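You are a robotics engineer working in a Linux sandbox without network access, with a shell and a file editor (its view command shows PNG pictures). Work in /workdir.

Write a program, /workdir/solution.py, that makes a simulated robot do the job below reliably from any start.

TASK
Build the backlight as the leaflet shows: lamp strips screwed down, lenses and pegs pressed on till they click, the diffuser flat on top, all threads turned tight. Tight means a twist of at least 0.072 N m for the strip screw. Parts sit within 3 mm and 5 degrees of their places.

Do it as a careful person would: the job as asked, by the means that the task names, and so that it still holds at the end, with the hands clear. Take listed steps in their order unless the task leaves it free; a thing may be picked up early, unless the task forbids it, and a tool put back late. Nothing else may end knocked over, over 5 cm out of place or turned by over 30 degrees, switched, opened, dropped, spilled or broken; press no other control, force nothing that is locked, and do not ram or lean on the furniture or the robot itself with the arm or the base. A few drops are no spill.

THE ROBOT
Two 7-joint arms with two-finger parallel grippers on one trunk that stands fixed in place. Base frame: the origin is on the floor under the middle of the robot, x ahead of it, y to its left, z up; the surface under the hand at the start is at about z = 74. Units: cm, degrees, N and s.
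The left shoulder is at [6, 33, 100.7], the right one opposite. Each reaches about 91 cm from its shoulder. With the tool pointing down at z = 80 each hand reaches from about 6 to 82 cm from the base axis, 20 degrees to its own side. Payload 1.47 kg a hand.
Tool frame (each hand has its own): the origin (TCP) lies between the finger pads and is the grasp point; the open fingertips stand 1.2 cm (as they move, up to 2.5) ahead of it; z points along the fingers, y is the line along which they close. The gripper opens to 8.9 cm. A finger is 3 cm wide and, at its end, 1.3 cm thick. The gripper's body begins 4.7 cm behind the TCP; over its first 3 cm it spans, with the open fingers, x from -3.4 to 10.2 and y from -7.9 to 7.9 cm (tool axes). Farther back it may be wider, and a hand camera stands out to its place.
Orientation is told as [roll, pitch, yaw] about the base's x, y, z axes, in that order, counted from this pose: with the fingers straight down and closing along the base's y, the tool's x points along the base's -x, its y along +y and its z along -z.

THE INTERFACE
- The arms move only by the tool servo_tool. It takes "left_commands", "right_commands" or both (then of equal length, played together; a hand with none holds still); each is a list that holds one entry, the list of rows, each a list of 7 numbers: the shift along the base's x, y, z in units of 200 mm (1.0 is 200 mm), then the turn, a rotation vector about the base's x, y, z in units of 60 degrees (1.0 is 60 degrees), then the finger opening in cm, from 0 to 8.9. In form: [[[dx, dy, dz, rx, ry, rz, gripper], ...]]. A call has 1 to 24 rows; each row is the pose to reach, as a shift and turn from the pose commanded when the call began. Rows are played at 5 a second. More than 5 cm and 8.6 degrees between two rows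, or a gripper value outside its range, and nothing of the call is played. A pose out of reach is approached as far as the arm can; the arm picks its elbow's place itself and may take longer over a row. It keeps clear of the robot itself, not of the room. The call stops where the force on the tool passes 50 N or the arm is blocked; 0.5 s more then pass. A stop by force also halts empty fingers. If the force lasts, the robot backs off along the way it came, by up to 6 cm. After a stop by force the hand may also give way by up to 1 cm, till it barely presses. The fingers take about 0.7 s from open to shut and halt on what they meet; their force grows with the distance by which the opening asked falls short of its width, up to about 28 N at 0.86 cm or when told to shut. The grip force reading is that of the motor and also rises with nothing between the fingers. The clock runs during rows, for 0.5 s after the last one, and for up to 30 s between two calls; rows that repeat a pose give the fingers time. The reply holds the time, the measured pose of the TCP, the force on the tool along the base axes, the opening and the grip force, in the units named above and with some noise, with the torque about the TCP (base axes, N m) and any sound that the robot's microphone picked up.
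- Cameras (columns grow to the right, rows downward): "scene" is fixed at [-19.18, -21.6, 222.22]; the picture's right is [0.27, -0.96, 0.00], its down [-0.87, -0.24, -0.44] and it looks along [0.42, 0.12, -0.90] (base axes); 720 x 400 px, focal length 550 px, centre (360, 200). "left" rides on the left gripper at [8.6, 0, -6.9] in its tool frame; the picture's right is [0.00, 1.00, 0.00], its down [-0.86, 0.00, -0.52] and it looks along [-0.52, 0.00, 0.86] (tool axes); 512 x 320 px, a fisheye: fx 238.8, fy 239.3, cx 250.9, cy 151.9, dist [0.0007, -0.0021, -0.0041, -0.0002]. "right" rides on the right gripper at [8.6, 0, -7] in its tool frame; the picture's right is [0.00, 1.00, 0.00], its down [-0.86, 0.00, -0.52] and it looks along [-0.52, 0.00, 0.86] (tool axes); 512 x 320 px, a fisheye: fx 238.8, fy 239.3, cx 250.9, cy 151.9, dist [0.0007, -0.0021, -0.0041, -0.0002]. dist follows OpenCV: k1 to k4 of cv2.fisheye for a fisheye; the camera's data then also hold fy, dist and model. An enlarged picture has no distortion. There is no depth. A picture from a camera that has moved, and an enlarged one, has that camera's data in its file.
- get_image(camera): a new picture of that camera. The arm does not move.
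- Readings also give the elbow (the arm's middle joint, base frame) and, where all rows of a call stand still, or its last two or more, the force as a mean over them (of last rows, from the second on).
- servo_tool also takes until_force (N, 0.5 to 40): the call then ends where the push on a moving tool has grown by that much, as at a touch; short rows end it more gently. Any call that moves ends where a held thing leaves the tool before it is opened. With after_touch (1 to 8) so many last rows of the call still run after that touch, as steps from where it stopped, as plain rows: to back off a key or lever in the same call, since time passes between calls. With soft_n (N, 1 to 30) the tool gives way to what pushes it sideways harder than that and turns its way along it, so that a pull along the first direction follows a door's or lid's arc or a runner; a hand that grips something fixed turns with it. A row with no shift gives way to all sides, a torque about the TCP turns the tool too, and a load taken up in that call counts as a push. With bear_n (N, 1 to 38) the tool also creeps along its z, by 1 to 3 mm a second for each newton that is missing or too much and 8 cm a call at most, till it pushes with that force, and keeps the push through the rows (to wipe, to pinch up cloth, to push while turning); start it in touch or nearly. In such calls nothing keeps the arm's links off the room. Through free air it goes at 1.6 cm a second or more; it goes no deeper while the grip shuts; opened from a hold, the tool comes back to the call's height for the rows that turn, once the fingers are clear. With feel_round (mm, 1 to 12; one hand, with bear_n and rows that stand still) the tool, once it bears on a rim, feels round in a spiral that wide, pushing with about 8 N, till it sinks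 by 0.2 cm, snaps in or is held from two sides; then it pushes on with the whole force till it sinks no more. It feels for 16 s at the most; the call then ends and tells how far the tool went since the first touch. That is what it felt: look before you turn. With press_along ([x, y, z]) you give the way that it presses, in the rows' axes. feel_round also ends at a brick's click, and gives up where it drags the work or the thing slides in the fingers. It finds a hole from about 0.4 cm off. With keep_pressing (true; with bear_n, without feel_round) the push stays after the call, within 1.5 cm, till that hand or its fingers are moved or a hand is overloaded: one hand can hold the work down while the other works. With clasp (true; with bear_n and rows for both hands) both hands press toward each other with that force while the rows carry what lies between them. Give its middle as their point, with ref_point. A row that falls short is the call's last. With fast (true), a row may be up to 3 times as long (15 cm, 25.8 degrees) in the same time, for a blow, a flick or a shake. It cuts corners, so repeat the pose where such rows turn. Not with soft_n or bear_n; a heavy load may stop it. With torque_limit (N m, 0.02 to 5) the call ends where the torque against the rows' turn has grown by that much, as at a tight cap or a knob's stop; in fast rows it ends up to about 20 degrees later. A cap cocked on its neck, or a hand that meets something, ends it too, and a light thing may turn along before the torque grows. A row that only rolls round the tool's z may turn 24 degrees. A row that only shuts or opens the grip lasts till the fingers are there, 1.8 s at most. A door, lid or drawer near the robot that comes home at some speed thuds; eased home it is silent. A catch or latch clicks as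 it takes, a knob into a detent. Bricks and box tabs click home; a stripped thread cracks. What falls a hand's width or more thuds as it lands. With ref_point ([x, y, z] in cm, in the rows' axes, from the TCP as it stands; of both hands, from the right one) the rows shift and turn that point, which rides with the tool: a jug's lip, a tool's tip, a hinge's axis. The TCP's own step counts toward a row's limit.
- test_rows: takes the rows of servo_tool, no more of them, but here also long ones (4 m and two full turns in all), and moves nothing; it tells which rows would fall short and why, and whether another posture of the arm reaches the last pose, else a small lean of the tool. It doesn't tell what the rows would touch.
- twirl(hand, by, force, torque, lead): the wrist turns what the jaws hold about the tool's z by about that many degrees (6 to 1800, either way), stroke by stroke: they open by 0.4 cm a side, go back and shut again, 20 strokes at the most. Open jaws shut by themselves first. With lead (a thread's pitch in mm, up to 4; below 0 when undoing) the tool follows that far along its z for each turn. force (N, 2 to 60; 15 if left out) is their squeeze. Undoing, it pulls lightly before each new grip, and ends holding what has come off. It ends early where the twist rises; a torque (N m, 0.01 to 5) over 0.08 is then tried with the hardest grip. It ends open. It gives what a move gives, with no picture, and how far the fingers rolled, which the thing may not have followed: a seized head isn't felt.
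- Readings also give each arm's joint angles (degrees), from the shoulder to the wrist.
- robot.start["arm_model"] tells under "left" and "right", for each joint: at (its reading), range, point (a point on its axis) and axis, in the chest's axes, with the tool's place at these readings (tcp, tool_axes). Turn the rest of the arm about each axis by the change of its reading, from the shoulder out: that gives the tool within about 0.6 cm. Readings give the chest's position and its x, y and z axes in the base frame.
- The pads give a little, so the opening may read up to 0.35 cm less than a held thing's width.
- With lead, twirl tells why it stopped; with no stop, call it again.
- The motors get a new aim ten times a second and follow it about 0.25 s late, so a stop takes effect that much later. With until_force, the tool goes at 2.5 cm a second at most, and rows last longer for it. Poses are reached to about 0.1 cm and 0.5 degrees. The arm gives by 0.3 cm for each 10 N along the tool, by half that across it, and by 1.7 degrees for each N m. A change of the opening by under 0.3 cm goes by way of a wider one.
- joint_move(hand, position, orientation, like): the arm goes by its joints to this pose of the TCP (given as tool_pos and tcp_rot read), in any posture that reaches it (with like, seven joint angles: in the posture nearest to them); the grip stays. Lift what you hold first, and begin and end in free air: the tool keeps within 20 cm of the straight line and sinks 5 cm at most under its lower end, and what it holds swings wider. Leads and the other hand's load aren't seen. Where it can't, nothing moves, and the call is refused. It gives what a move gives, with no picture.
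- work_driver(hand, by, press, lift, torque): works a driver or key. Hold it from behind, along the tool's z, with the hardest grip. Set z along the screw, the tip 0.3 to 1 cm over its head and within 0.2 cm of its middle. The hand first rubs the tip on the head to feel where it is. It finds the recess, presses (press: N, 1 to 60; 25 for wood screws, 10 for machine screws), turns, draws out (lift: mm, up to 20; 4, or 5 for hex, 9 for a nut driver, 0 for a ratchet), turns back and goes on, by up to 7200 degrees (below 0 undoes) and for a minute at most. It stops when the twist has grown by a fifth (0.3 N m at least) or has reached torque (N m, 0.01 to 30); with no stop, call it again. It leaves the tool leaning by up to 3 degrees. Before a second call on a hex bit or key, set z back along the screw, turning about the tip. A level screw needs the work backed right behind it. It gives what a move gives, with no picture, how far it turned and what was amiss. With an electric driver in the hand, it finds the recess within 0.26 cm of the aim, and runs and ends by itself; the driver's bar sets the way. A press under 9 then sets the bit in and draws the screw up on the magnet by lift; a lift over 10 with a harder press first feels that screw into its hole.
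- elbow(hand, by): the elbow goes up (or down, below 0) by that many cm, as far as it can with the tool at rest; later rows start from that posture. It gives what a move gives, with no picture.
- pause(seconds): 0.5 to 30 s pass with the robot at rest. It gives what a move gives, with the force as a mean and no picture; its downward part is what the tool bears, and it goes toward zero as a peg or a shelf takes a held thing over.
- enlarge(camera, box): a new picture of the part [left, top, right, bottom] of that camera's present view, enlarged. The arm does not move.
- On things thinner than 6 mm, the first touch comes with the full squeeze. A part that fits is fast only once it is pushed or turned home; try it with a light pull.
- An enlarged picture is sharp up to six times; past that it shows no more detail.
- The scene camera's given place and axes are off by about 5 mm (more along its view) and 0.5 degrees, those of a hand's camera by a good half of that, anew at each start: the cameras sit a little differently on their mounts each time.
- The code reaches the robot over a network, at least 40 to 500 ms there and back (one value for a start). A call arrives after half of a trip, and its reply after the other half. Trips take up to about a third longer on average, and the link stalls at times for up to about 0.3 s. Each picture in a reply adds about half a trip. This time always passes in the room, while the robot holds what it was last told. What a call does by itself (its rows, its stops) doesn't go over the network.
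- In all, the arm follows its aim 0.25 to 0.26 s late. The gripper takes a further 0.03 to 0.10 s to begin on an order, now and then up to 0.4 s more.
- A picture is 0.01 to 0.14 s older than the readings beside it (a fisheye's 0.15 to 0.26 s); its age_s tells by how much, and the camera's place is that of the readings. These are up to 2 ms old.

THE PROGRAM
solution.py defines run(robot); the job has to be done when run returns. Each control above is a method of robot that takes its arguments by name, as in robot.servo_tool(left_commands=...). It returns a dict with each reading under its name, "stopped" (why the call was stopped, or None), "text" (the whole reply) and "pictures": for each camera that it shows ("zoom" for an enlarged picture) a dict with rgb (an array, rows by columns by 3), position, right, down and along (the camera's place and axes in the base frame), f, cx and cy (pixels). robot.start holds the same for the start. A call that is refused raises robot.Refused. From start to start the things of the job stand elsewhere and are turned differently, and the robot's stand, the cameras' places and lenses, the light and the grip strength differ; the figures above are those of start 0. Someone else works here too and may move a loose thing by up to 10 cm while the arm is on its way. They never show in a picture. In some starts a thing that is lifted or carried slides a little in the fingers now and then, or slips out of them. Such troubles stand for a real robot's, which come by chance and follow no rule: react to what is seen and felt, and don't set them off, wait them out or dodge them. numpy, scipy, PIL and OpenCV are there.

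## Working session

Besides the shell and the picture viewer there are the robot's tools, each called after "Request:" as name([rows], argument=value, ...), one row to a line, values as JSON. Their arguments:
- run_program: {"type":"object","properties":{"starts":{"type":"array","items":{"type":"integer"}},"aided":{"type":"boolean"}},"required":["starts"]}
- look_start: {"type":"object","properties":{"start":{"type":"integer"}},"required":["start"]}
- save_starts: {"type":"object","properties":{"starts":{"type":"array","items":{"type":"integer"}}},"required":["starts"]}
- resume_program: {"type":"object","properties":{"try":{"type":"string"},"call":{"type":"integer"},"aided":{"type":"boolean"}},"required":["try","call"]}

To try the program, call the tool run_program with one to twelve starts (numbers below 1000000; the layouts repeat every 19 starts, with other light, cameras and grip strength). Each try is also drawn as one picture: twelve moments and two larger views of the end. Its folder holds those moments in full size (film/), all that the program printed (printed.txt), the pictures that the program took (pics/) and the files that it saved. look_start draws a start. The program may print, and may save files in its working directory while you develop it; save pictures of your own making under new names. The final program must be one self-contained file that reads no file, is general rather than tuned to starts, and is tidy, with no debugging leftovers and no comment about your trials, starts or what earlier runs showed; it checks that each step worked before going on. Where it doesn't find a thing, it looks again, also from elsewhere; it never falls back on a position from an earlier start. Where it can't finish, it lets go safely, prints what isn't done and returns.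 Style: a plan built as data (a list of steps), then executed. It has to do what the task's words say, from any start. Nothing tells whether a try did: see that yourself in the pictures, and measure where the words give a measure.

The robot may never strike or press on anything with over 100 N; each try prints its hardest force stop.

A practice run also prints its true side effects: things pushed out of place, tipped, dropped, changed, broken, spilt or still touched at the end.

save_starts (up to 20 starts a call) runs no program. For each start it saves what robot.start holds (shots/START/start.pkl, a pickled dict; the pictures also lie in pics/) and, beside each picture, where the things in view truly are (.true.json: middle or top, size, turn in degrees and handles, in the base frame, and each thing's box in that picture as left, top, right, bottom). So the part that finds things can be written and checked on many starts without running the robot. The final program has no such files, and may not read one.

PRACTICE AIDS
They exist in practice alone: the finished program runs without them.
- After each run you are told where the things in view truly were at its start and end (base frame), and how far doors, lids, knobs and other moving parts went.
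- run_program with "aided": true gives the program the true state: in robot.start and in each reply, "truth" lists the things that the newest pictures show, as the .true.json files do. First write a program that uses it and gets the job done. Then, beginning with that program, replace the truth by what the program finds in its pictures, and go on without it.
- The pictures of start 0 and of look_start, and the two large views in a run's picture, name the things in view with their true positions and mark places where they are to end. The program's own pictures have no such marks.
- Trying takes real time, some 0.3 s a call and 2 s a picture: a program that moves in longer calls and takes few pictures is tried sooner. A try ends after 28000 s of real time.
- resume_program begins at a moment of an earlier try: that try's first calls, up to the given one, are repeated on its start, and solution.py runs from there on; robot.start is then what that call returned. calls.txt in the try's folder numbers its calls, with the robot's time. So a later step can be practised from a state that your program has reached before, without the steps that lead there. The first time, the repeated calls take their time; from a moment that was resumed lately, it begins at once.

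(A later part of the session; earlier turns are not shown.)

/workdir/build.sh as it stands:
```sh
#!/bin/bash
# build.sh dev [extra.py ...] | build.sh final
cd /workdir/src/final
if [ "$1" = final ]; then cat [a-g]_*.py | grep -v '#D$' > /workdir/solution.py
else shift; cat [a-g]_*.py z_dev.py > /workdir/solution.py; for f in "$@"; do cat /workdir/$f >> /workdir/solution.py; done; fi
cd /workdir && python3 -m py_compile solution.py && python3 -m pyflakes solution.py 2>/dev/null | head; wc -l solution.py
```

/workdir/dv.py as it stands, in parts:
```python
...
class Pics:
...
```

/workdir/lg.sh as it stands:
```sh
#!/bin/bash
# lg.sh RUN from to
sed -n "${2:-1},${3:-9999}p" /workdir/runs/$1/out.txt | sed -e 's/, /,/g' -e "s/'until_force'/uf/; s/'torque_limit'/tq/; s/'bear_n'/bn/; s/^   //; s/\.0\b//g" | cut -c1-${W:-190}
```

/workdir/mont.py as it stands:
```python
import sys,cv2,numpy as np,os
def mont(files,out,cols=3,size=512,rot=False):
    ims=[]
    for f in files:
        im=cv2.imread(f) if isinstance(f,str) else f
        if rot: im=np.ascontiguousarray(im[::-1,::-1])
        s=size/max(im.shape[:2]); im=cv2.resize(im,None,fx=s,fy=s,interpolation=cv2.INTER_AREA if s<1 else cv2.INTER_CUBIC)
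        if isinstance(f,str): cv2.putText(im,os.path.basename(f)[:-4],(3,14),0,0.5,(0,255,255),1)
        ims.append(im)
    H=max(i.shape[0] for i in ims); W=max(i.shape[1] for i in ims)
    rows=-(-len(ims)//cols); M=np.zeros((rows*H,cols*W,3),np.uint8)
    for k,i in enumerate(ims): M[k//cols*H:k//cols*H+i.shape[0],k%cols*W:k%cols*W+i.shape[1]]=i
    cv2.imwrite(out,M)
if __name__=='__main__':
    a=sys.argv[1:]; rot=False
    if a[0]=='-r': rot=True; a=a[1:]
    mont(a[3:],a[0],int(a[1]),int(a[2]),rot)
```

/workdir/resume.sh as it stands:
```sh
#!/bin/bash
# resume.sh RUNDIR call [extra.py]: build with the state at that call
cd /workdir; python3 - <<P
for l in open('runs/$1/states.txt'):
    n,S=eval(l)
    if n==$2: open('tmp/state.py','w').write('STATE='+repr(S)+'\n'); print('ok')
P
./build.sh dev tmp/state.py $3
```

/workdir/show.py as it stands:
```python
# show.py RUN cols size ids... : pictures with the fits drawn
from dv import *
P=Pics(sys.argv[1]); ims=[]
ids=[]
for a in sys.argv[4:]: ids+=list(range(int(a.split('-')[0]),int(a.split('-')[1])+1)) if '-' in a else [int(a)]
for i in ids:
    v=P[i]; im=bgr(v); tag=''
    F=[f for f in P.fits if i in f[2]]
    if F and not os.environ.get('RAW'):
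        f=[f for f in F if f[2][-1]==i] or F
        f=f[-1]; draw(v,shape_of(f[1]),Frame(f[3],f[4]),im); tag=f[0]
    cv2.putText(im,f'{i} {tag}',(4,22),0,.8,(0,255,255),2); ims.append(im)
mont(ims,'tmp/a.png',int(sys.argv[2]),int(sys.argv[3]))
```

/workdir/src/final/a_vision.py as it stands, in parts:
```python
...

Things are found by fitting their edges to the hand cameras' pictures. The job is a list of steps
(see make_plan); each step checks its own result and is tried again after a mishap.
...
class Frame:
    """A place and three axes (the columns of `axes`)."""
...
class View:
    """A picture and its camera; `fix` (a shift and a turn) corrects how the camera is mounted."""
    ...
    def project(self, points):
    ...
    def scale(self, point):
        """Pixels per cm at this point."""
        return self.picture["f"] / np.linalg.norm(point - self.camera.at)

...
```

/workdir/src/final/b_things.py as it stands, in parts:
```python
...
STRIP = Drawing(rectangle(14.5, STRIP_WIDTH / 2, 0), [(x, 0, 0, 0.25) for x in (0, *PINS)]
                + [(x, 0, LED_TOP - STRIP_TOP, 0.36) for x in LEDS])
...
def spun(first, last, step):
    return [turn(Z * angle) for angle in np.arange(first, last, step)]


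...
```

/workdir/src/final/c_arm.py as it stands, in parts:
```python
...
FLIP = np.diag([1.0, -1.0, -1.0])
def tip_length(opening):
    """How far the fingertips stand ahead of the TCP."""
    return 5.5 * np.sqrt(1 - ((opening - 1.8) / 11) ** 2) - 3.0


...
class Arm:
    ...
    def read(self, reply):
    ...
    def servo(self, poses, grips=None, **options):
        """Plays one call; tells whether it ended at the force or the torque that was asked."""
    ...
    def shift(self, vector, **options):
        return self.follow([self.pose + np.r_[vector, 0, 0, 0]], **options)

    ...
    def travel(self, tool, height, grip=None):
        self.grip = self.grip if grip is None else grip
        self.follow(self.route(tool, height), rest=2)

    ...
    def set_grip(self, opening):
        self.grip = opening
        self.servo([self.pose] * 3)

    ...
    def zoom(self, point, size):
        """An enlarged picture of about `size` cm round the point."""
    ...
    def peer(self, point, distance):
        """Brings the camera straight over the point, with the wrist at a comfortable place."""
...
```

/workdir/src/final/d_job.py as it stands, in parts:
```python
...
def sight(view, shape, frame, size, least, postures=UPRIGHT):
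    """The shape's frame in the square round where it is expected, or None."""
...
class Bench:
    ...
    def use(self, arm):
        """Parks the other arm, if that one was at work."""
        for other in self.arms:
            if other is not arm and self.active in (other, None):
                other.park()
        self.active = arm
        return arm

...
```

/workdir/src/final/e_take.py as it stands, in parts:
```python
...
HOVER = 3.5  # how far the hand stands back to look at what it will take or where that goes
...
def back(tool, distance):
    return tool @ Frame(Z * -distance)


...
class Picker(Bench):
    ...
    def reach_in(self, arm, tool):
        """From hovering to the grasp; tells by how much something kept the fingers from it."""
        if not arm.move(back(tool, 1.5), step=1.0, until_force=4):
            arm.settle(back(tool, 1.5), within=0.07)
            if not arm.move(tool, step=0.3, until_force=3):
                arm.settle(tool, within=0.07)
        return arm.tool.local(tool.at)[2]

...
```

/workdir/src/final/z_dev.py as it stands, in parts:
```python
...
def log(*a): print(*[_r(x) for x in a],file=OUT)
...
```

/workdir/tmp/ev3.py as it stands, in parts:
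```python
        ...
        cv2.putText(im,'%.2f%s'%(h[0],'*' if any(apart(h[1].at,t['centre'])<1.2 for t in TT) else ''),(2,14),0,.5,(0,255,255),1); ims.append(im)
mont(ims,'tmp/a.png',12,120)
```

```bash
cd /workdir; for s in 7 8; do W=330 ./lg.sh 024_start$s | grep "TIGHT\|MISH\|stroke\|touch\|Error\|uf: 7"; done; for s in 9 13; do ./lg.sh 024_start$s | awk '/== seat/{n++} n>=1' | grep -v "^> . {uf"; done
```

```text
!! MISHAP lay a lamp strip on its pins the strip has slid in the fingers
!! MISHAP lay a lamp strip on its pins the fingers did not shut on the thing as they should
!! MISHAP lay a lamp strip on its pins the fingers did not shut on the thing as they should
!! MISHAP lay a lamp strip on its pins the strip has slid in the fingers
!! MISHAP lay a lamp strip on its pins the fingers did not shut on the thing as they should
!! MISHAP lay a lamp strip on its pins the fingers did not shut on the thing as they should
== seat the diffuser between the guides ()
sight DIFFUSER [21] [0.95] [45.59,-15.01,77.43] y89.9 t0 d [-0.93,0.27,0] TRUE [45.7,-15.1] [77.2,78.2] -90 2
seat [0.27,0.93,0] -0.32 0.45
> l {bn: 4} [46.47,-15.28,79.05,0,0.2,0.4] F [-1.2,-0.5,3.1] w 8.85 
sight DIFFUSER [22] [0.94] [45.77,-15.09,77.43] y90.2 t0 d [-0.75,0.18,0] TRUE [45.8,-15.1] [77.2,78.2] -90 2
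seat [0.19,0.75,0] 0.01 0.44
> l {bn: 4} [46.45,-15.38,79.04,0,0.2,0.4] F [-1.8,0.7,3.4] w 8.85 
sight DIFFUSER [23] [0.94] [45.76,-15.09,77.43] y90.3 t0 d [-0.76,0.19,0] TRUE [45.8,-15.1] [77.2,78.2] -90 2
seat [0.19,0.76,0] 0.07 0.43
> l {bn: 4} [46.53,-15.29,79.06,0,0,0.3] F [-2,-0.3,3.1] w 8.85 
sight DIFFUSER [24] [0.94] [45.73,-15.05,77.43] y90.2 t0 d [-0.79,0.22,0] TRUE [45.8,-15.1] [77.2,78.2] -90 2
seat [0.23,0.79,0] 0.05 0.45
> l {bn: 4} [46.62,-15.33,79.04,0,0,-0.1] F [-1.3,-0.9,3.3] w 8.85 
sight DIFFUSER [25] [0.94] [45.77,-15.09,77.43] y90.2 t0 d [-0.75,0.18,0] TRUE [45.8,-15.1] [77.2,78.2] -90 2
seat [0.18,0.75,0] 0.04 0.44
> l {bn: 4} [46.49,-15.41,79.05,0,-0.1,0] F [-1.2,-0.8,2] w 8.85 
sight DIFFUSER [26] [0.94] [45.75,-15.1,77.43] y90.3 t0 d [-0.77,0.17,0] TRUE [45.8,-15.1] [77.2,78.2] -90 2
seat [0.18,0.77,0] 0.15 0.47
> l {bn: 4} [46.38,-15.38,79.05,0.1,-0.1,0.1] F [-1.7,0.3,3.9] w 8.94 
!! MISHAP seat the diffuser between the guides it does not drop between the guides
scan peg [30] [0.7] [60.73,-8.74,75.96] y0 t180 TRUE [61.1,-8.6] [74,76.8] 102 0
== seat the diffuser between the guides ()
sight DIFFUSER [31] [0.93] [45.77,-15.07,77.43] y90.2 t0 d [-0.75,0.2,0] TRUE [45.8,-15.2] [77.2,78.2] -90 2
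seat [0.2,0.75,0] 0.03 0.45
> l {bn: 4} [46.52,-15.3,79.02,0,0.1,0] F [-1.6,-0.6,2.6] w 8.88 
sight DIFFUSER [32] [0.94] [45.78,-15.09,77.43] y90.2 t0 d [-0.74,0.18,0] TRUE [45.8,-15.2] [77.2,78.2] -90 2
seat [0.18,0.74,0] 0.02 0.45
> l {bn: 4} [46.38,-15.44,79.04,0,0,0.2] F [-2.2,-1.2,2.3] w 8.88 
sight DIFFUSER [33] [0.94] [45.76,-15.07,77.43] y90.3 t0 d [-0.76,0.2,0] TRUE [45.8,-15.2] [77.2,78.2] -90 2
seat [0.21,0.76,0] 0.07 0.46
> l {bn: 4} [46.37,-15.54,79.05,0,-0.2,0.2] F [-1.7,0.2,3.7] w 8.88 
sight DIFFUSER [34] [0.94] [45.78,-15.08,77.43] y90.2 t0 d [-0.74,0.19,0] TRUE [45.8,-15.2] [77.2,78.2] -90 2
seat [0.19,0.74,0] 0.06 0.46
> l {bn: 4} [46.5,-15.33,79.05,0,-0.2,-0.1] F [-1.4,0.3,2] w 8.88 
sight DIFFUSER [35] [0.94] [45.78,-15.11,77.43] y90.2 t0 d [-0.74,0.16,0] TRUE [45.8,-15.2] [77.2,78.2] -90 2
seat [0.17,0.74,0] 0.05 0.43
> l {bn: 4} [46.45,-15.47,79.06,-0,0.1,0.1] F [-2.3,0.7,3.9] w 8.88 
sight DIFFUSER [36] [0.94] [45.78,-15.11,77.43] y90.3 t0 d [-0.74,0.16,0] TRUE [45.8,-15.2] [77.2,78.2] -90 2
seat [0.16,0.74,0] 0.14 0.44
> l {bn: 4} [46.41,-15.43,79.05,0,-0.2,0.2] F [-2.1,0.3,3] w 8.88 
!! MISHAP seat the diffuser between the guides it does not drop between the guides
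== seat the diffuser between the guides ()
sight DIFFUSER [41] [0.94] [45.78,-15.1,77.43] y90.2 t0 d [-0.74,0.17,0] TRUE [45.8,-15.2] [77.2,78.2] -90 2
seat [0.17,0.74,0] 0.06 0.43
> l {bn: 4} [46.41,-15.54,79.02,-0,0.4,0.1] F [-1.4,-0.8,3.8] w 8.88 
sight DIFFUSER [42] [0.94] [45.78,-15.11,77.43] y90.2 t0 d [-0.74,0.16,0] TRUE [45.8,-15.2] [77.2,78.2] -90 2
seat [0.16,0.74,0] 0.01 0.46
> l {bn: 4} [46.48,-15.49,79.07,0,-0.5,0.2] F [-1.8,-0.1,5.1] w 8.88 
sight DIFFUSER [43] [0.94] [45.77,-15.12,77.43] y90.3 t0 d [-0.75,0.15,0] TRUE [45.8,-15.2] [77.2,78.2] -90 2
seat [0.16,0.75,0] 0.13 0.43
> l {bn: 4} [46.56,-15.39,79.04,0,0.1,0.3] F [-0.6,-0.5,2.9] w 8.88 
sight DIFFUSER [44] [0.94] [45.75,-15.14,77.43] y90.2 t0 d [-0.78,0.13,0] TRUE [45.8,-15.2] [77.2,78.2] -90 2
seat [0.13,0.78,0] 0.07 0.45
> l {bn: 4} [46.49,-15.53,79.05,-0.1,-0.1,0] F [-1.8,0.5,4.2] w 8.88 
sight DIFFUSER [45] [0.94] [45.78,-15.13,77.43] y90.3 t0 d [-0.74,0.14,0] TRUE [45.8,-15.2] [77.2,78.2] -90 2
seat [0.15,0.74,0] 0.11 0.46
> l {bn: 4} [46.4,-15.4,79.05,0,0.1,-0.1] F [-3.5,-0.7,4.4] w 8.95 
sight DIFFUSER [46] [0.93] [45.81,-15.1,77.43] y90.1 t0 d [-0.71,0.17,0] TRUE [45.8,-15.2] [77.2,78.2] -90 2
seat [0.17,0.71,0] -0.03 0.44
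> l {bn: 4} [46.52,-15.44,79.05,-0,0.1,0.1] F [-1.6,-0.3,2.2] w 8.87 
!! MISHAP seat the diffuser between the guides it does not drop between the guides
== seat the diffuser between the guides ()
sight DIFFUSER [21] [0.97] [43.46,-22.52,77.43] y94.3 t0 d [1.16,-1.61,0] TRUE [43.4,-22.4] [77.2,78.3] -85 1
!! MISHAP seat the diffuser between the guides the left arm fell short
scan peg [25] [0.85] [56.05,-9.81,75.96] y0 t0
== seat the diffuser between the guides ()
sight DIFFUSER [26] [0.97] [43.44,-22.52,77.43] y94.2 t0 d [1.14,-1.61,0] TRUE [43.4,-22.4] [77.2,78.3] -85 1
!! MISHAP seat the diffuser between the guides the left arm fell short
== seat the diffuser between the guides ()
sight DIFFUSER [31] [0.97] [43.44,-22.55,77.43] y94.2 t0 d [1.14,-1.64,0] TRUE [43.4,-22.4] [77.2,78.3] -85 1
!! MISHAP seat the diffuser between the guides the left arm fell short
```

View /workdir/runs/024_start13/film.png

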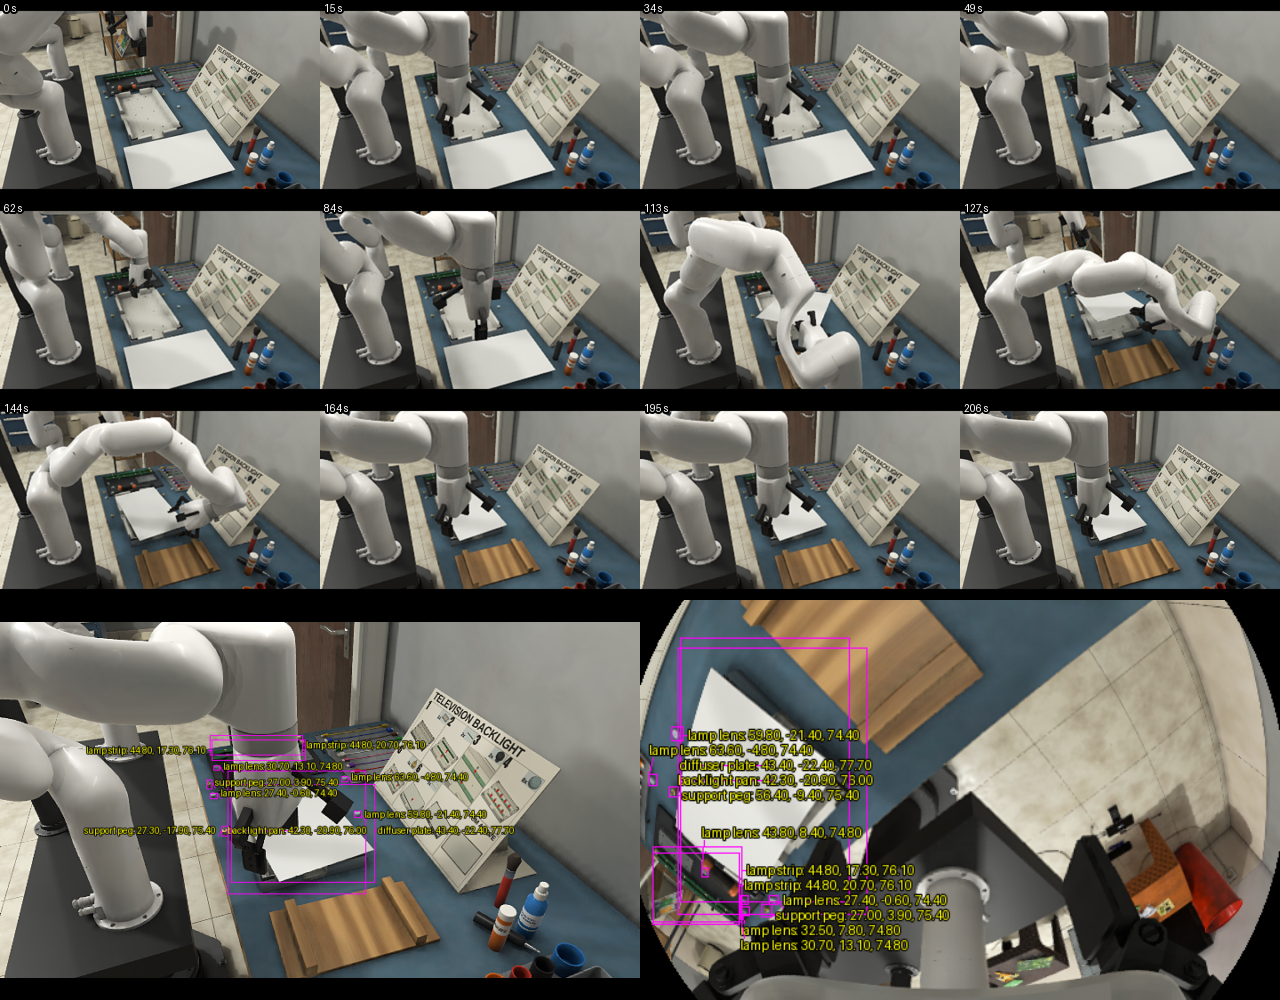

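```bash
cd /workdir && ./lg.sh 024_start8 | awk '/== lay/{n++} n>=1' | grep -v "settled" | head -32
```

```text
== lay a lamp strip on its pins (4.5,)
locate STRIP [15] [0.9] [39.74,20.83,75.83] y-0 t0 TRUE [39.8,20.7] [75.6,76.6] 0 0
sight STRIP [16] [0.93] [39.74,20.81,75.83] y0.1 t0 d [0,-0.02,0] TRUE [39.8,20.7] [75.6,76.6] 0 0
sight STRIP [17] [0.94] [39.72,20.77,75.83] y0.1 t0 d [-0.02,-0.04,0] TRUE [39.8,20.7] [75.6,76.6] 0 0
strip STRIP [16,17] [0.92,0.95] [39.73,20.78,75.84] y0.1 t0 TRUE [39.8,20.7] [75.6,76.6] 0 0
> r {uf: 4} [39.72,20.6,79.55,0.1,-0.1,-0.1] F [0.1,-0.3,-0.1] w 2.54 
> r {uf: 3} [39.62,20.82,77.97,0.3,-0.2,-0.2] F [0.5,0.2,-0.1] w 2.54 
grasp 1.82 1.8 [-0.02,-0,2.1]
> r {uf: 8} [39.74,20.79,80.97,0.3,-0.2,-0.3] F [0,0.4,-0.5] w 1.82 
sight HOLE [18] [0.97] [37.2,-25.4,74.89] y0 t0 d [-0.03,0.03,0]
sight STRIP [19] [0.61] [41.58,-21.14,79.62] y-89.6 t0 d [-0.13,-0.06,0] TRUE [41.7,-21.2] [79.2,80.3] -90 0
held strip STRIP [19] [0.13] [40.36,-22.77,79.81] y-83.2 t7 d [-1.35,-1.68,0.19] TRUE [41.7,-21.2] [79.2,80.3] -90 0
!! MISHAP lay a lamp strip on its pins the strip has slid in the fingers
> r {uf: 15} [41.78,-21.01,84.71,0.1,-0.2,-90] F [-0.4,0.2,-0.5] w 1.82 
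> r {uf: 2} [37.2,-20.88,77.51,0.2,0.2,-90.5] F [1,-0.3,1.1] w 1.82 STOP
== lay a lamp strip on its pins (4.5,)
locate STRIP [20] [0.91] [37.16,-20.9,75.01] y-90.3 t1 TRUE [37.2,-20.9] [74.9,75.9] -90 0
sight STRIP [21] [0.92] [37.14,-20.83,75.01] y-90.5 t1 d [-0.02,0.07,0] TRUE [37.2,-20.9] [74.9,75.9] -90 0
sight STRIP [22] [0.88] [37.12,-20.7,75.02] y-90.5 t0 d [-0.02,0.15,0] TRUE [37.2,-20.9] [74.9,75.9] -90 0
strip STRIP [21,22] [0.91,0.92] [37.13,-20.84,75.16] y-90.5 t0 TRUE [37.2,-20.9] [74.9,75.9] -90 0
> r {uf: 4} [37.12,-20.75,78.95,0.1,0,-90.7] F [0.1,-0.3,-0.4] w 2.54 
> r {uf: 3} [37.18,-20.84,77.42,-0.1,-0.5,-90.2] F [0,0.1,0.8] w 2.54 STOP
grasp 0.74 1.8 [-0.02,0,2.26]
!! MISHAP lay a lamp strip on its pins the fingers did not shut on the thing as they should
> r {uf: 15} [37.2,-20.72,80.42,-0.1,-0.5,-90.2] F [0.1,0.1,1.2] w 2.86 
== lay a lamp strip on its pins (4.5,)
locate STRIP [23] [0.89] [37.19,-20.89,74.81] y-90.6 t0 TRUE [37.3,-20.9] [74.9,75.9] -91 0
sight STRIP [24] [0.92] [37.16,-20.89,74.81] y-90.6 t0 d [-0.03,-0,0] TRUE [37.3,-20.9] [74.9,75.9] -91 0
sight STRIP [25] [0.86] [37.16,-20.71,74.98] y-90.6 t0 d [0.01,0.17,0] TRUE [37.3,-20.9] [74.9,75.9] -91 0
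strip STRIP [24,25] [0.91,0.92] [37.16,-20.88,75.13] y-90.6 t0 TRUE [37.3,-20.9] [74.9,75.9] -91 0
> r {uf: 4} [37.24,-20.85,78.79,0.2,-0.1,-90.7] F [-1,-0.1,0.5] w 2.55 
> r {uf: 3} [37.25,-20.92,77.41,0,0.2,-90.7] F [-0.4,0,-0.6] w 2.55 STOP
```

```bash
cd /workdir && python3 - <<'E'
from dv import *
ims=[]
for k in (13,9,0,6):
    s=pickle.load(open(f'shots/{k}/start.pkl','rb')); v=View(s['pictures']['scene'])
    import json
    T=json.load(open(glob.glob(f'shots/{k}/pics/*scene.true.json')[0])); T=T if isinstance(T,list) else T.get('things',T)
    pan=[t for t in T if 'pan' in t['name']][0]['centre']; st=[t for t in T if 'lamp strip' in t['name']][0]['centre']
    S=4; im=cv2.resize(v.rgb[...,::-1].copy(),None,fx=S,fy=S,interpolation=cv2.INTER_CUBIC)
    for x in range(30,91,10):
        for y in range(-90,-19,10):
            u,w=(v.project(np.array([x,y,74.]))+.5)*S; cv2.circle(im,(int(u),int(w)),4,(0,0,255),-1); cv2.putText(im,f'{x},{y}',(int(u)+4,int(w)),0,.6,(0,255,255),2)
    c=np.array([st[0]+22,st[1]-80,74.])
    for z in range(0,21,5):
        u,w=(v.project(c+Z*z)+.5)*S; cv2.circle(im,(int(u),int(w)),5,(0,255,0),-1)
    u,w=((v.project(c+[-5,5,3]))*S).astype(int); R=int(30*v.scale(c)*S)
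    im=cv2.copyMakeBorder(im,R,R,R,R,0); ims.append(im[w:w+2*R,u:u+2*R]); print(k,pan,st,c)
mont(ims,'tmp/a.png',2,600)
E
ls runs/024_start13/film
```

```text
13 [42.3, -21.0, 76.0] [44.8, 20.7, 76.1] [ 66.8 -59.3  74. ]
9 [46.4, -15.3, 76.0] [49.8, 25.7, 76.1] [ 71.8 -54.3  74. ]
0 [37.3, -11.0, 76.0] [39.8, 30.7, 76.1] [ 61.8 -49.3  74. ]
6 [47.3, -16.0, 76.0] [49.8, 25.7, 76.1] [ 71.8 -54.3  74. ]
00_0s.png
01_15s.png
02_34s.png
03_49s.png
04_62s.png
05_84s.png
06_113s.png
07_127s.png
08_144s.png
09_164s.png
10_195s.png
11_206s.png
```

View /workdir/tmp/a.png

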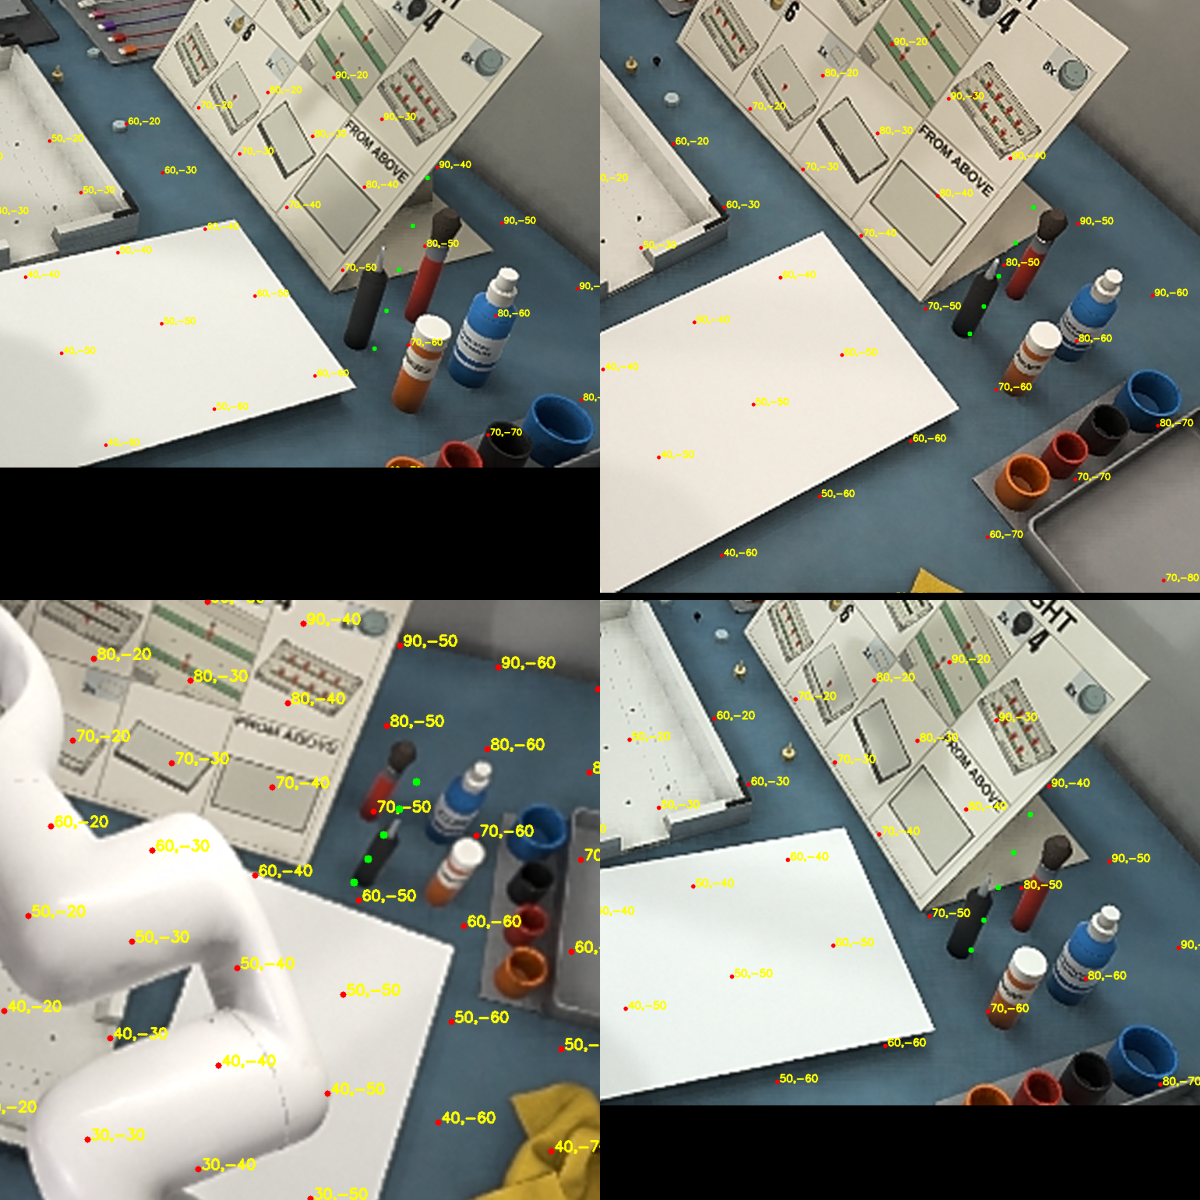

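```bash
cd /workdir && python3 - <<'E'
import cv2
from mont import mont
ims=[]
for f in ('06_113s','07_127s','08_144s'):
    im=cv2.imread(f'runs/024_start13/film/{f}.png'); h,w=im.shape[:2]; ims.append(im[h-int(h*.75):, int(w*.45):int(w*.45)+int(h*.75)])
mont(ims,'tmp/a.png',3,400)
E
python3 - <<'E'
import pickle,numpy as np
s=pickle.load(open('/workdir/shots/13/start.pkl','rb')); m=s['arm_model']['right']
print(m if not isinstance(m,dict) else {k:(v if k!='joints' else [ (j['point'],j['axis']) for j in v]) for k,v in m.items()})
E
```

```text
{'at': [64.55, -31.12, -35.97, 120.72, -17.73, 85.53, -145.9], 'range': [[-175.0, 175.0], [-116.0, 118.0], [-175.0, 175.0], [-3.0, 181.0], [-175.0, 175.0], [-95.0, 178.0], [-175.0, 175.0]], 'point': [[6.0, -33.0, 0.0], [6.0, -33.0, 0.0], [-0.51, -46.67, 25.08], [3.84, -44.71, 27.28], [33.91, -27.19, 31.97], [33.91, -27.19, 31.97], [40.2, -22.93, 22.27]], 'axis': [[0.0, 0.0, 1.0], [-0.9029, 0.4298, 0.0], [-0.2221, -0.4666, 0.8561], [-0.5147, 0.8019, 0.3035], [0.8254, 0.5592, -0.0778], [-0.5609, 0.8279, 0.0], [0.0001, 0.0, -1.0]], 'slides': [False, False, False, False, False, False, False], 'tcp': [40.2, -22.93, 7.29], 'tool_axes': [[-1.0, -0.0004, -0.0001], [-0.0004, 1.0, 0.0], [0.0001, 0.0, -1.0]]}
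```

View /workdir/tmp/a.png

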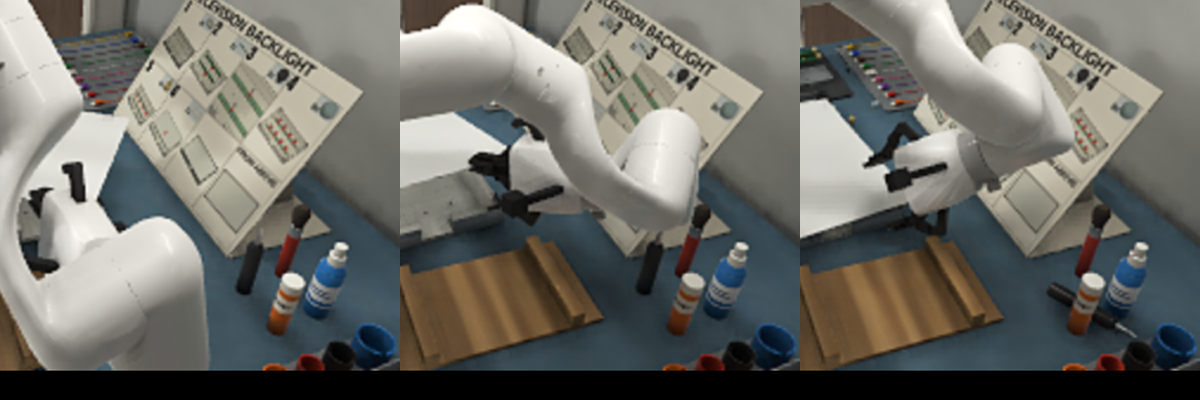

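```bash
cd /workdir && python3 - <<'E'
import sys,os; os.environ['RAW']='1'; sys.argv=['x','024_start8','3','420','16','19','22']
exec(open('show.py').read())
E
grep -n "" runs/024_start8/calls.txt | sed -n 48,70p | cut -d: -f2 | tr '\n' ';'; grep -n "strip" runs/024_start8/printed.txt | head -3; python3 - <<'E'
from dv import *
P=Pics('024_start8'); print([t for t in P.d[21]['truth'] if t['name']=='lamp strip'])
E
```

```text
48 115.4 s enlarge;49 115.7 s enlarge;50 118.2 s servo_tool;51 120.1 s servo_tool;52 124.6 s servo_tool;53 126.0 s servo_tool;54 127.0 s servo_tool;55 129.8 s servo_tool;56 129.9 s enlarge;57 149.2 s servo_tool;58 149.3 s enlarge;59 153.7 s servo_tool;60 153.8 s enlarge;61 155.9 s servo_tool;62 156.7 s servo_tool;63 157.5 s servo_tool;64 158.4 s servo_tool;65 160.6 s servo_tool;66 162.2 s servo_tool;67 164.0 s servo_tool;68 165.9 s servo_tool;69 168.7 s servo_tool;70 168.9 s enlarge;1:lay a lamp strip on its pins: the strip has slid in the fingers
2:lay a lamp strip on its pins: the fingers did not shut on the thing as they should
3:lay a lamp strip on its pins: the fingers did not shut on the thing as they should
[{'name': 'lamp strip', 'centre': [37.2, -20.9, 75.4], 'size': [29.0, 1.8, 1.0], 'yaw': -90.0, 'tilt': 0, 'foot_top_z': [74.9, 75.9]}, {'name': 'lamp strip', 'centre': [39.8, 17.3, 76.1], 'size': [29.0, 1.8, 1.0], 'yaw': 0.0, 'tilt': 0, 'foot_top_z': [75.6, 76.6]}]
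```

View /workdir/tmp/a.png

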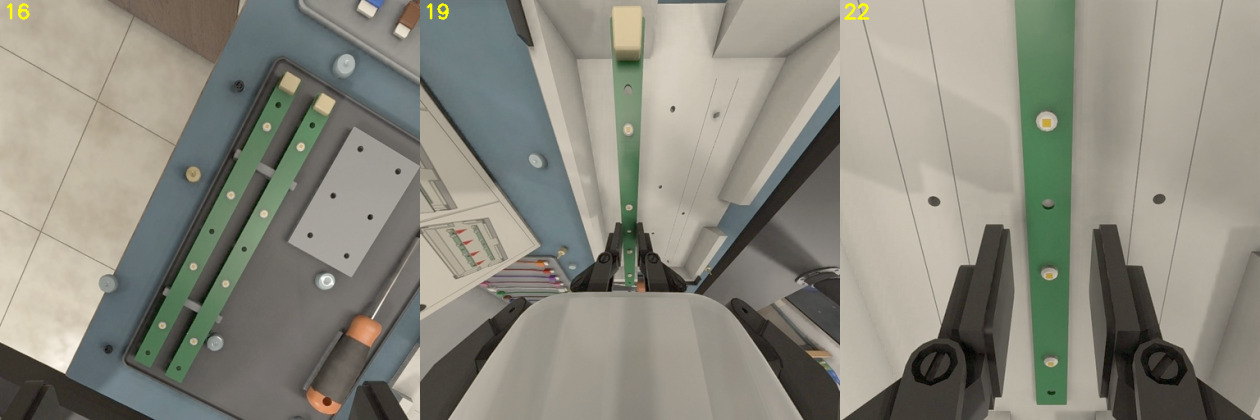

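```bash
cd /workdir && cat > src/t4.py <<'E'
ATTEMPTS=1
def trial(job):
    arm=job.use(job.right); arm.grip=2.6
    for along,depth,bear,lean in (0,0.2,0,0),(0,0.2,4,0),(0,0.2,10,0),(3.6,0.0,0,0),(13.75,-0.05,0,0):
        arm.peer(job.pan.at,34); v=arm.zoom(job.pan.at,31)
        strip=sight(v,STRIP,job.pan@Frame(Z*0.2),4,0.5,spun(-6,6.1,0.5))
        tool=strip@Frame([along,0,tip_length(2)-depth],FLIP)
        arm.travel(back(tool,HOVER),job.clear_height,2.6); job.reach_in(arm,tool)
        if bear:
            arm.servo([arm.pose]*5,bear_n=bear); arm.grip=0; arm.servo([arm.pose]*8,bear_n=bear)
        else: arm.set_grip(0)
        log('TRIAL',along,bear,arm.tool.at,arm.opening)
        arm.zoom(arm.tool(Z*2.5),6)
        arm.shift(Z*2,step=0.5); v=arm.zoom(arm.tool(Z*2.5),6)
        log('TRIAL up',arm.opening,[(t['centre'],t['foot_top_z'],t['tilt']) for t in v.picture['truth'] if t['name']=='lamp strip'])
        arm.shift(Z*-2,step=0.2,until_force=2); arm.set_grip(2.6); arm.shift(Z*4)
def dev_filter(job,plan): return [('trial',trial,())]
E
head -c 12 runs/024_start8/states.txt; ./resume.sh 024_start8 $(head -1 runs/024_start8/states.txt | cut -d, -f1 | tr -d '(') src/t4.py
```

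```text
(32, {'left'ok
1516 solution.py
```

Request:
resume_program(try="024_start8", call=54, aided=true)

```text
start 8: the program ran to its end; ended at 153 s after 19 calls; force stops 1, the hardest at 50 N; side effects: none; picture: runs/025_start8/film.png
truly, at the start (base frame, cm): backlight pan middle [37.3, -21.0, 76.0], turned -90.0 degrees; diffuser plate middle [39.6, -51.9, 77.1], turned -180.0 degrees; lamp strip middle [39.8, 20.7, 76.1], turned 0.0 degrees; lamp strip middle [39.8, 17.3, 76.1], turned 0.0 degrees; strip screw middle [24.6, 24.4, 74.5], turned -72.0 degrees; lamp lens middle [26.5, 3.2, 74.8], turned -118.0 degrees; lamp lens middle [30.4, 15.3, 74.8], turned 103.0 degrees; lamp lens middle [40.9, 8.8, 74.8], turned 66.0 degrees; lamp lens middle [56.4, -4.6, 74.4], turned -144.0 degrees; lamp lens middle [30.6, 27.3, 74.4], turned 143.0 degrees; lamp lens middle [57.7, 17.2, 74.4], turned -17.0 degrees; lamp lens middle [53.6, -28.8, 74.4], turned 26.0 degrees; lamp lens middle [51.7, -3.4, 74.4], turned -48.0 degrees; support peg middle [23.0, -5.5, 75.4], turned 63.0 degrees; support peg middle [56.2, -11.4, 75.4], turned -95.0 degrees; support peg middle [43.4, 24.5, 75.4], turned -18.0 degrees
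truly, at the end (base frame, cm): backlight pan middle [37.3, -21.0, 76.0], turned -90.0 degrees; diffuser plate middle [39.6, -51.9, 77.1], turned -180.0 degrees; lamp strip middle [37.2, -21.0, 75.4], turned -90.0 degrees; lamp strip middle [39.8, 17.3, 76.1], turned 0.0 degrees; strip screw middle [51.8, 24.5, 74.5], turned -61.0 degrees; lamp lens middle [26.5, 3.2, 74.8], turned -118.0 degrees; lamp lens middle [30.4, 15.3, 74.8], turned 103.0 degrees; lamp lens middle [40.9, 8.8, 74.8], turned 66.0 degrees; lamp lens middle [56.4, -4.6, 74.4], turned -144.0 degrees; lamp lens middle [30.6, 27.3, 74.4], turned 143.0 degrees; lamp lens middle [57.7, 17.2, 74.4], turned -17.0 degrees; lamp lens middle [53.6, -28.8, 74.4], turned 26.0 degrees; lamp lens middle [51.7, -3.4, 74.4], turned -48.0 degrees; support peg middle [23.0, -5.5, 75.4], turned 63.0 degrees; support peg middle [56.2, -11.4, 75.4], turned -95.0 degrees; support peg middle [43.4, 24.5, 75.4], turned -18.0 degrees
trial: stopped in row 2 (right hand): the force on the tool passed its limit at 50 N (the readings are from after the stop); the commanded pose is now the measured one
Not done: trial
```

```bash
cd /workdir; R=$(ls runs | tail -1); echo $R; ./lg.sh $R | grep "TRIAL\|bn\|MISH\|Error"; python3 - <<E
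import sys,os; os.environ['RAW']='1'; sys.argv=['x','$R','4','320','4','7','10','16']
exec(open('show.py').read())
E
```

```text
025_start8
!! MISHAP trial stopped in row 2 (right hand): the force on the tool passed its limit at 50 N (the readings are from after the stop); the commanded pose is now the measured oneTraceback (most recent call last):
  File "<stdin>", line 2, in <module>
  File "<string>", line 7, in <module>
  File "/workdir/dv.py", line 24, in __getitem__
    p=dict(s.d[i]); p['rgb']=cv2.imdecode(p['rgb'],1); return View(p,p['fix'] if np.ndim(p['fix']) else np.zeros(6))
           ~~~^^^
KeyError: 4
```

View /workdir/tmp/a.png

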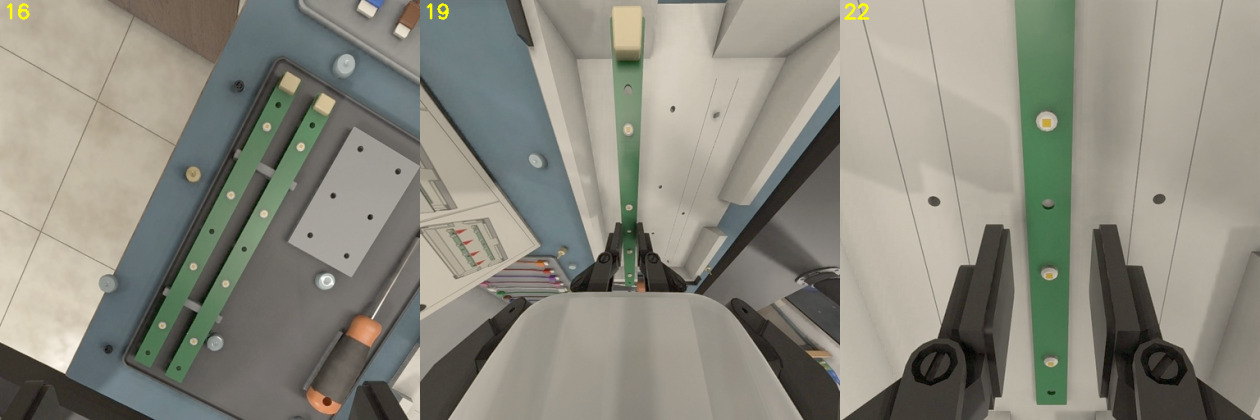

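```bash
cd /workdir && W=250 ./lg.sh 025_start8; tail -n +55 runs/025_start8/calls.txt | tr '\n' ';'
```

```text
== trial ()
sight STRIP [3] [0.91] [37.11,-20.95,75.09] y-90.3 t0 d [-0.12,-0.02,0] TRUE [37.2,-20.9] [74.9,75.9] -90 0
> r {uf: 4} [37.12,-21.06,78.94,0.1,0.1,-90.4] F [-0.2,0.3,-0.4] w 2.54 
settled 2 [0.03,-0.05,0.05,-0.2,-0.1,0.06]
> r {uf: 3} [37.17,-21.05,77.42,0,-0.3,-90.4] F [0,0.2,0.2] w 2.54 
settled 4 [-0.05,-0.02,-0.04,0.3,0.1,-0.04]
> r {} [37.17,-21,77.54,-0.4,-0.1,-90.3] F [0.1,0,1.8] w 0.01 STOP stops so far: 1,the hardest at 50 N stopped in row 2 (right hand): the force on the tool passed its limit at 50 N (the readings are from after the stop); the commanded pose is now the
!! MISHAP trial stopped in row 2 (right hand): the force on the tool passed its limit at 50 N (the readings are from after the stop); the commanded pose is now the measured one
> r {uf: 15} [37.25,-21.04,78.02,-0.3,0,-90.3] F [-0.6,0.5,0.2] w 0.01 STOP stops so far: 1,the hardest at 50 N stopped in row 1 (right hand): the held thing left the tool; the commanded pose is now the measured one
> r {uf: 15} [37.07,-21,80.62,-0.3,0,-90.3] F [-0.1,0.3,0.7] w 0.01  stops so far: 1,the hardest at 50 N
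> r {uf: 15} [37.16,-20.98,83.63,-0.3,0,-90.3] F [-0.6,0.1,-0.5] w 0.01  stops so far: 1,the hardest at 50 N
55 126.4 s get_image;56 126.5 s get_image;57 129.1 s servo_tool;58 129.2 s enlarge;59 133.7 s servo_tool;60 135.3 s servo_tool;61 136.1 s servo_tool;62 136.9 s servo_tool;63 138.7 s servo_tool;64 139.5 s servo_tool;65 140.3 s servo_tool;66 141.0 s servo_tool;67 142.0 s servo_tool;68 143.0 s servo_tool;69 144.0 s servo_tool;70 145.8 s servo_tool;71 147.8 s servo_tool;72 149.4 s servo_tool;73 152.8 s servo_tool;
```

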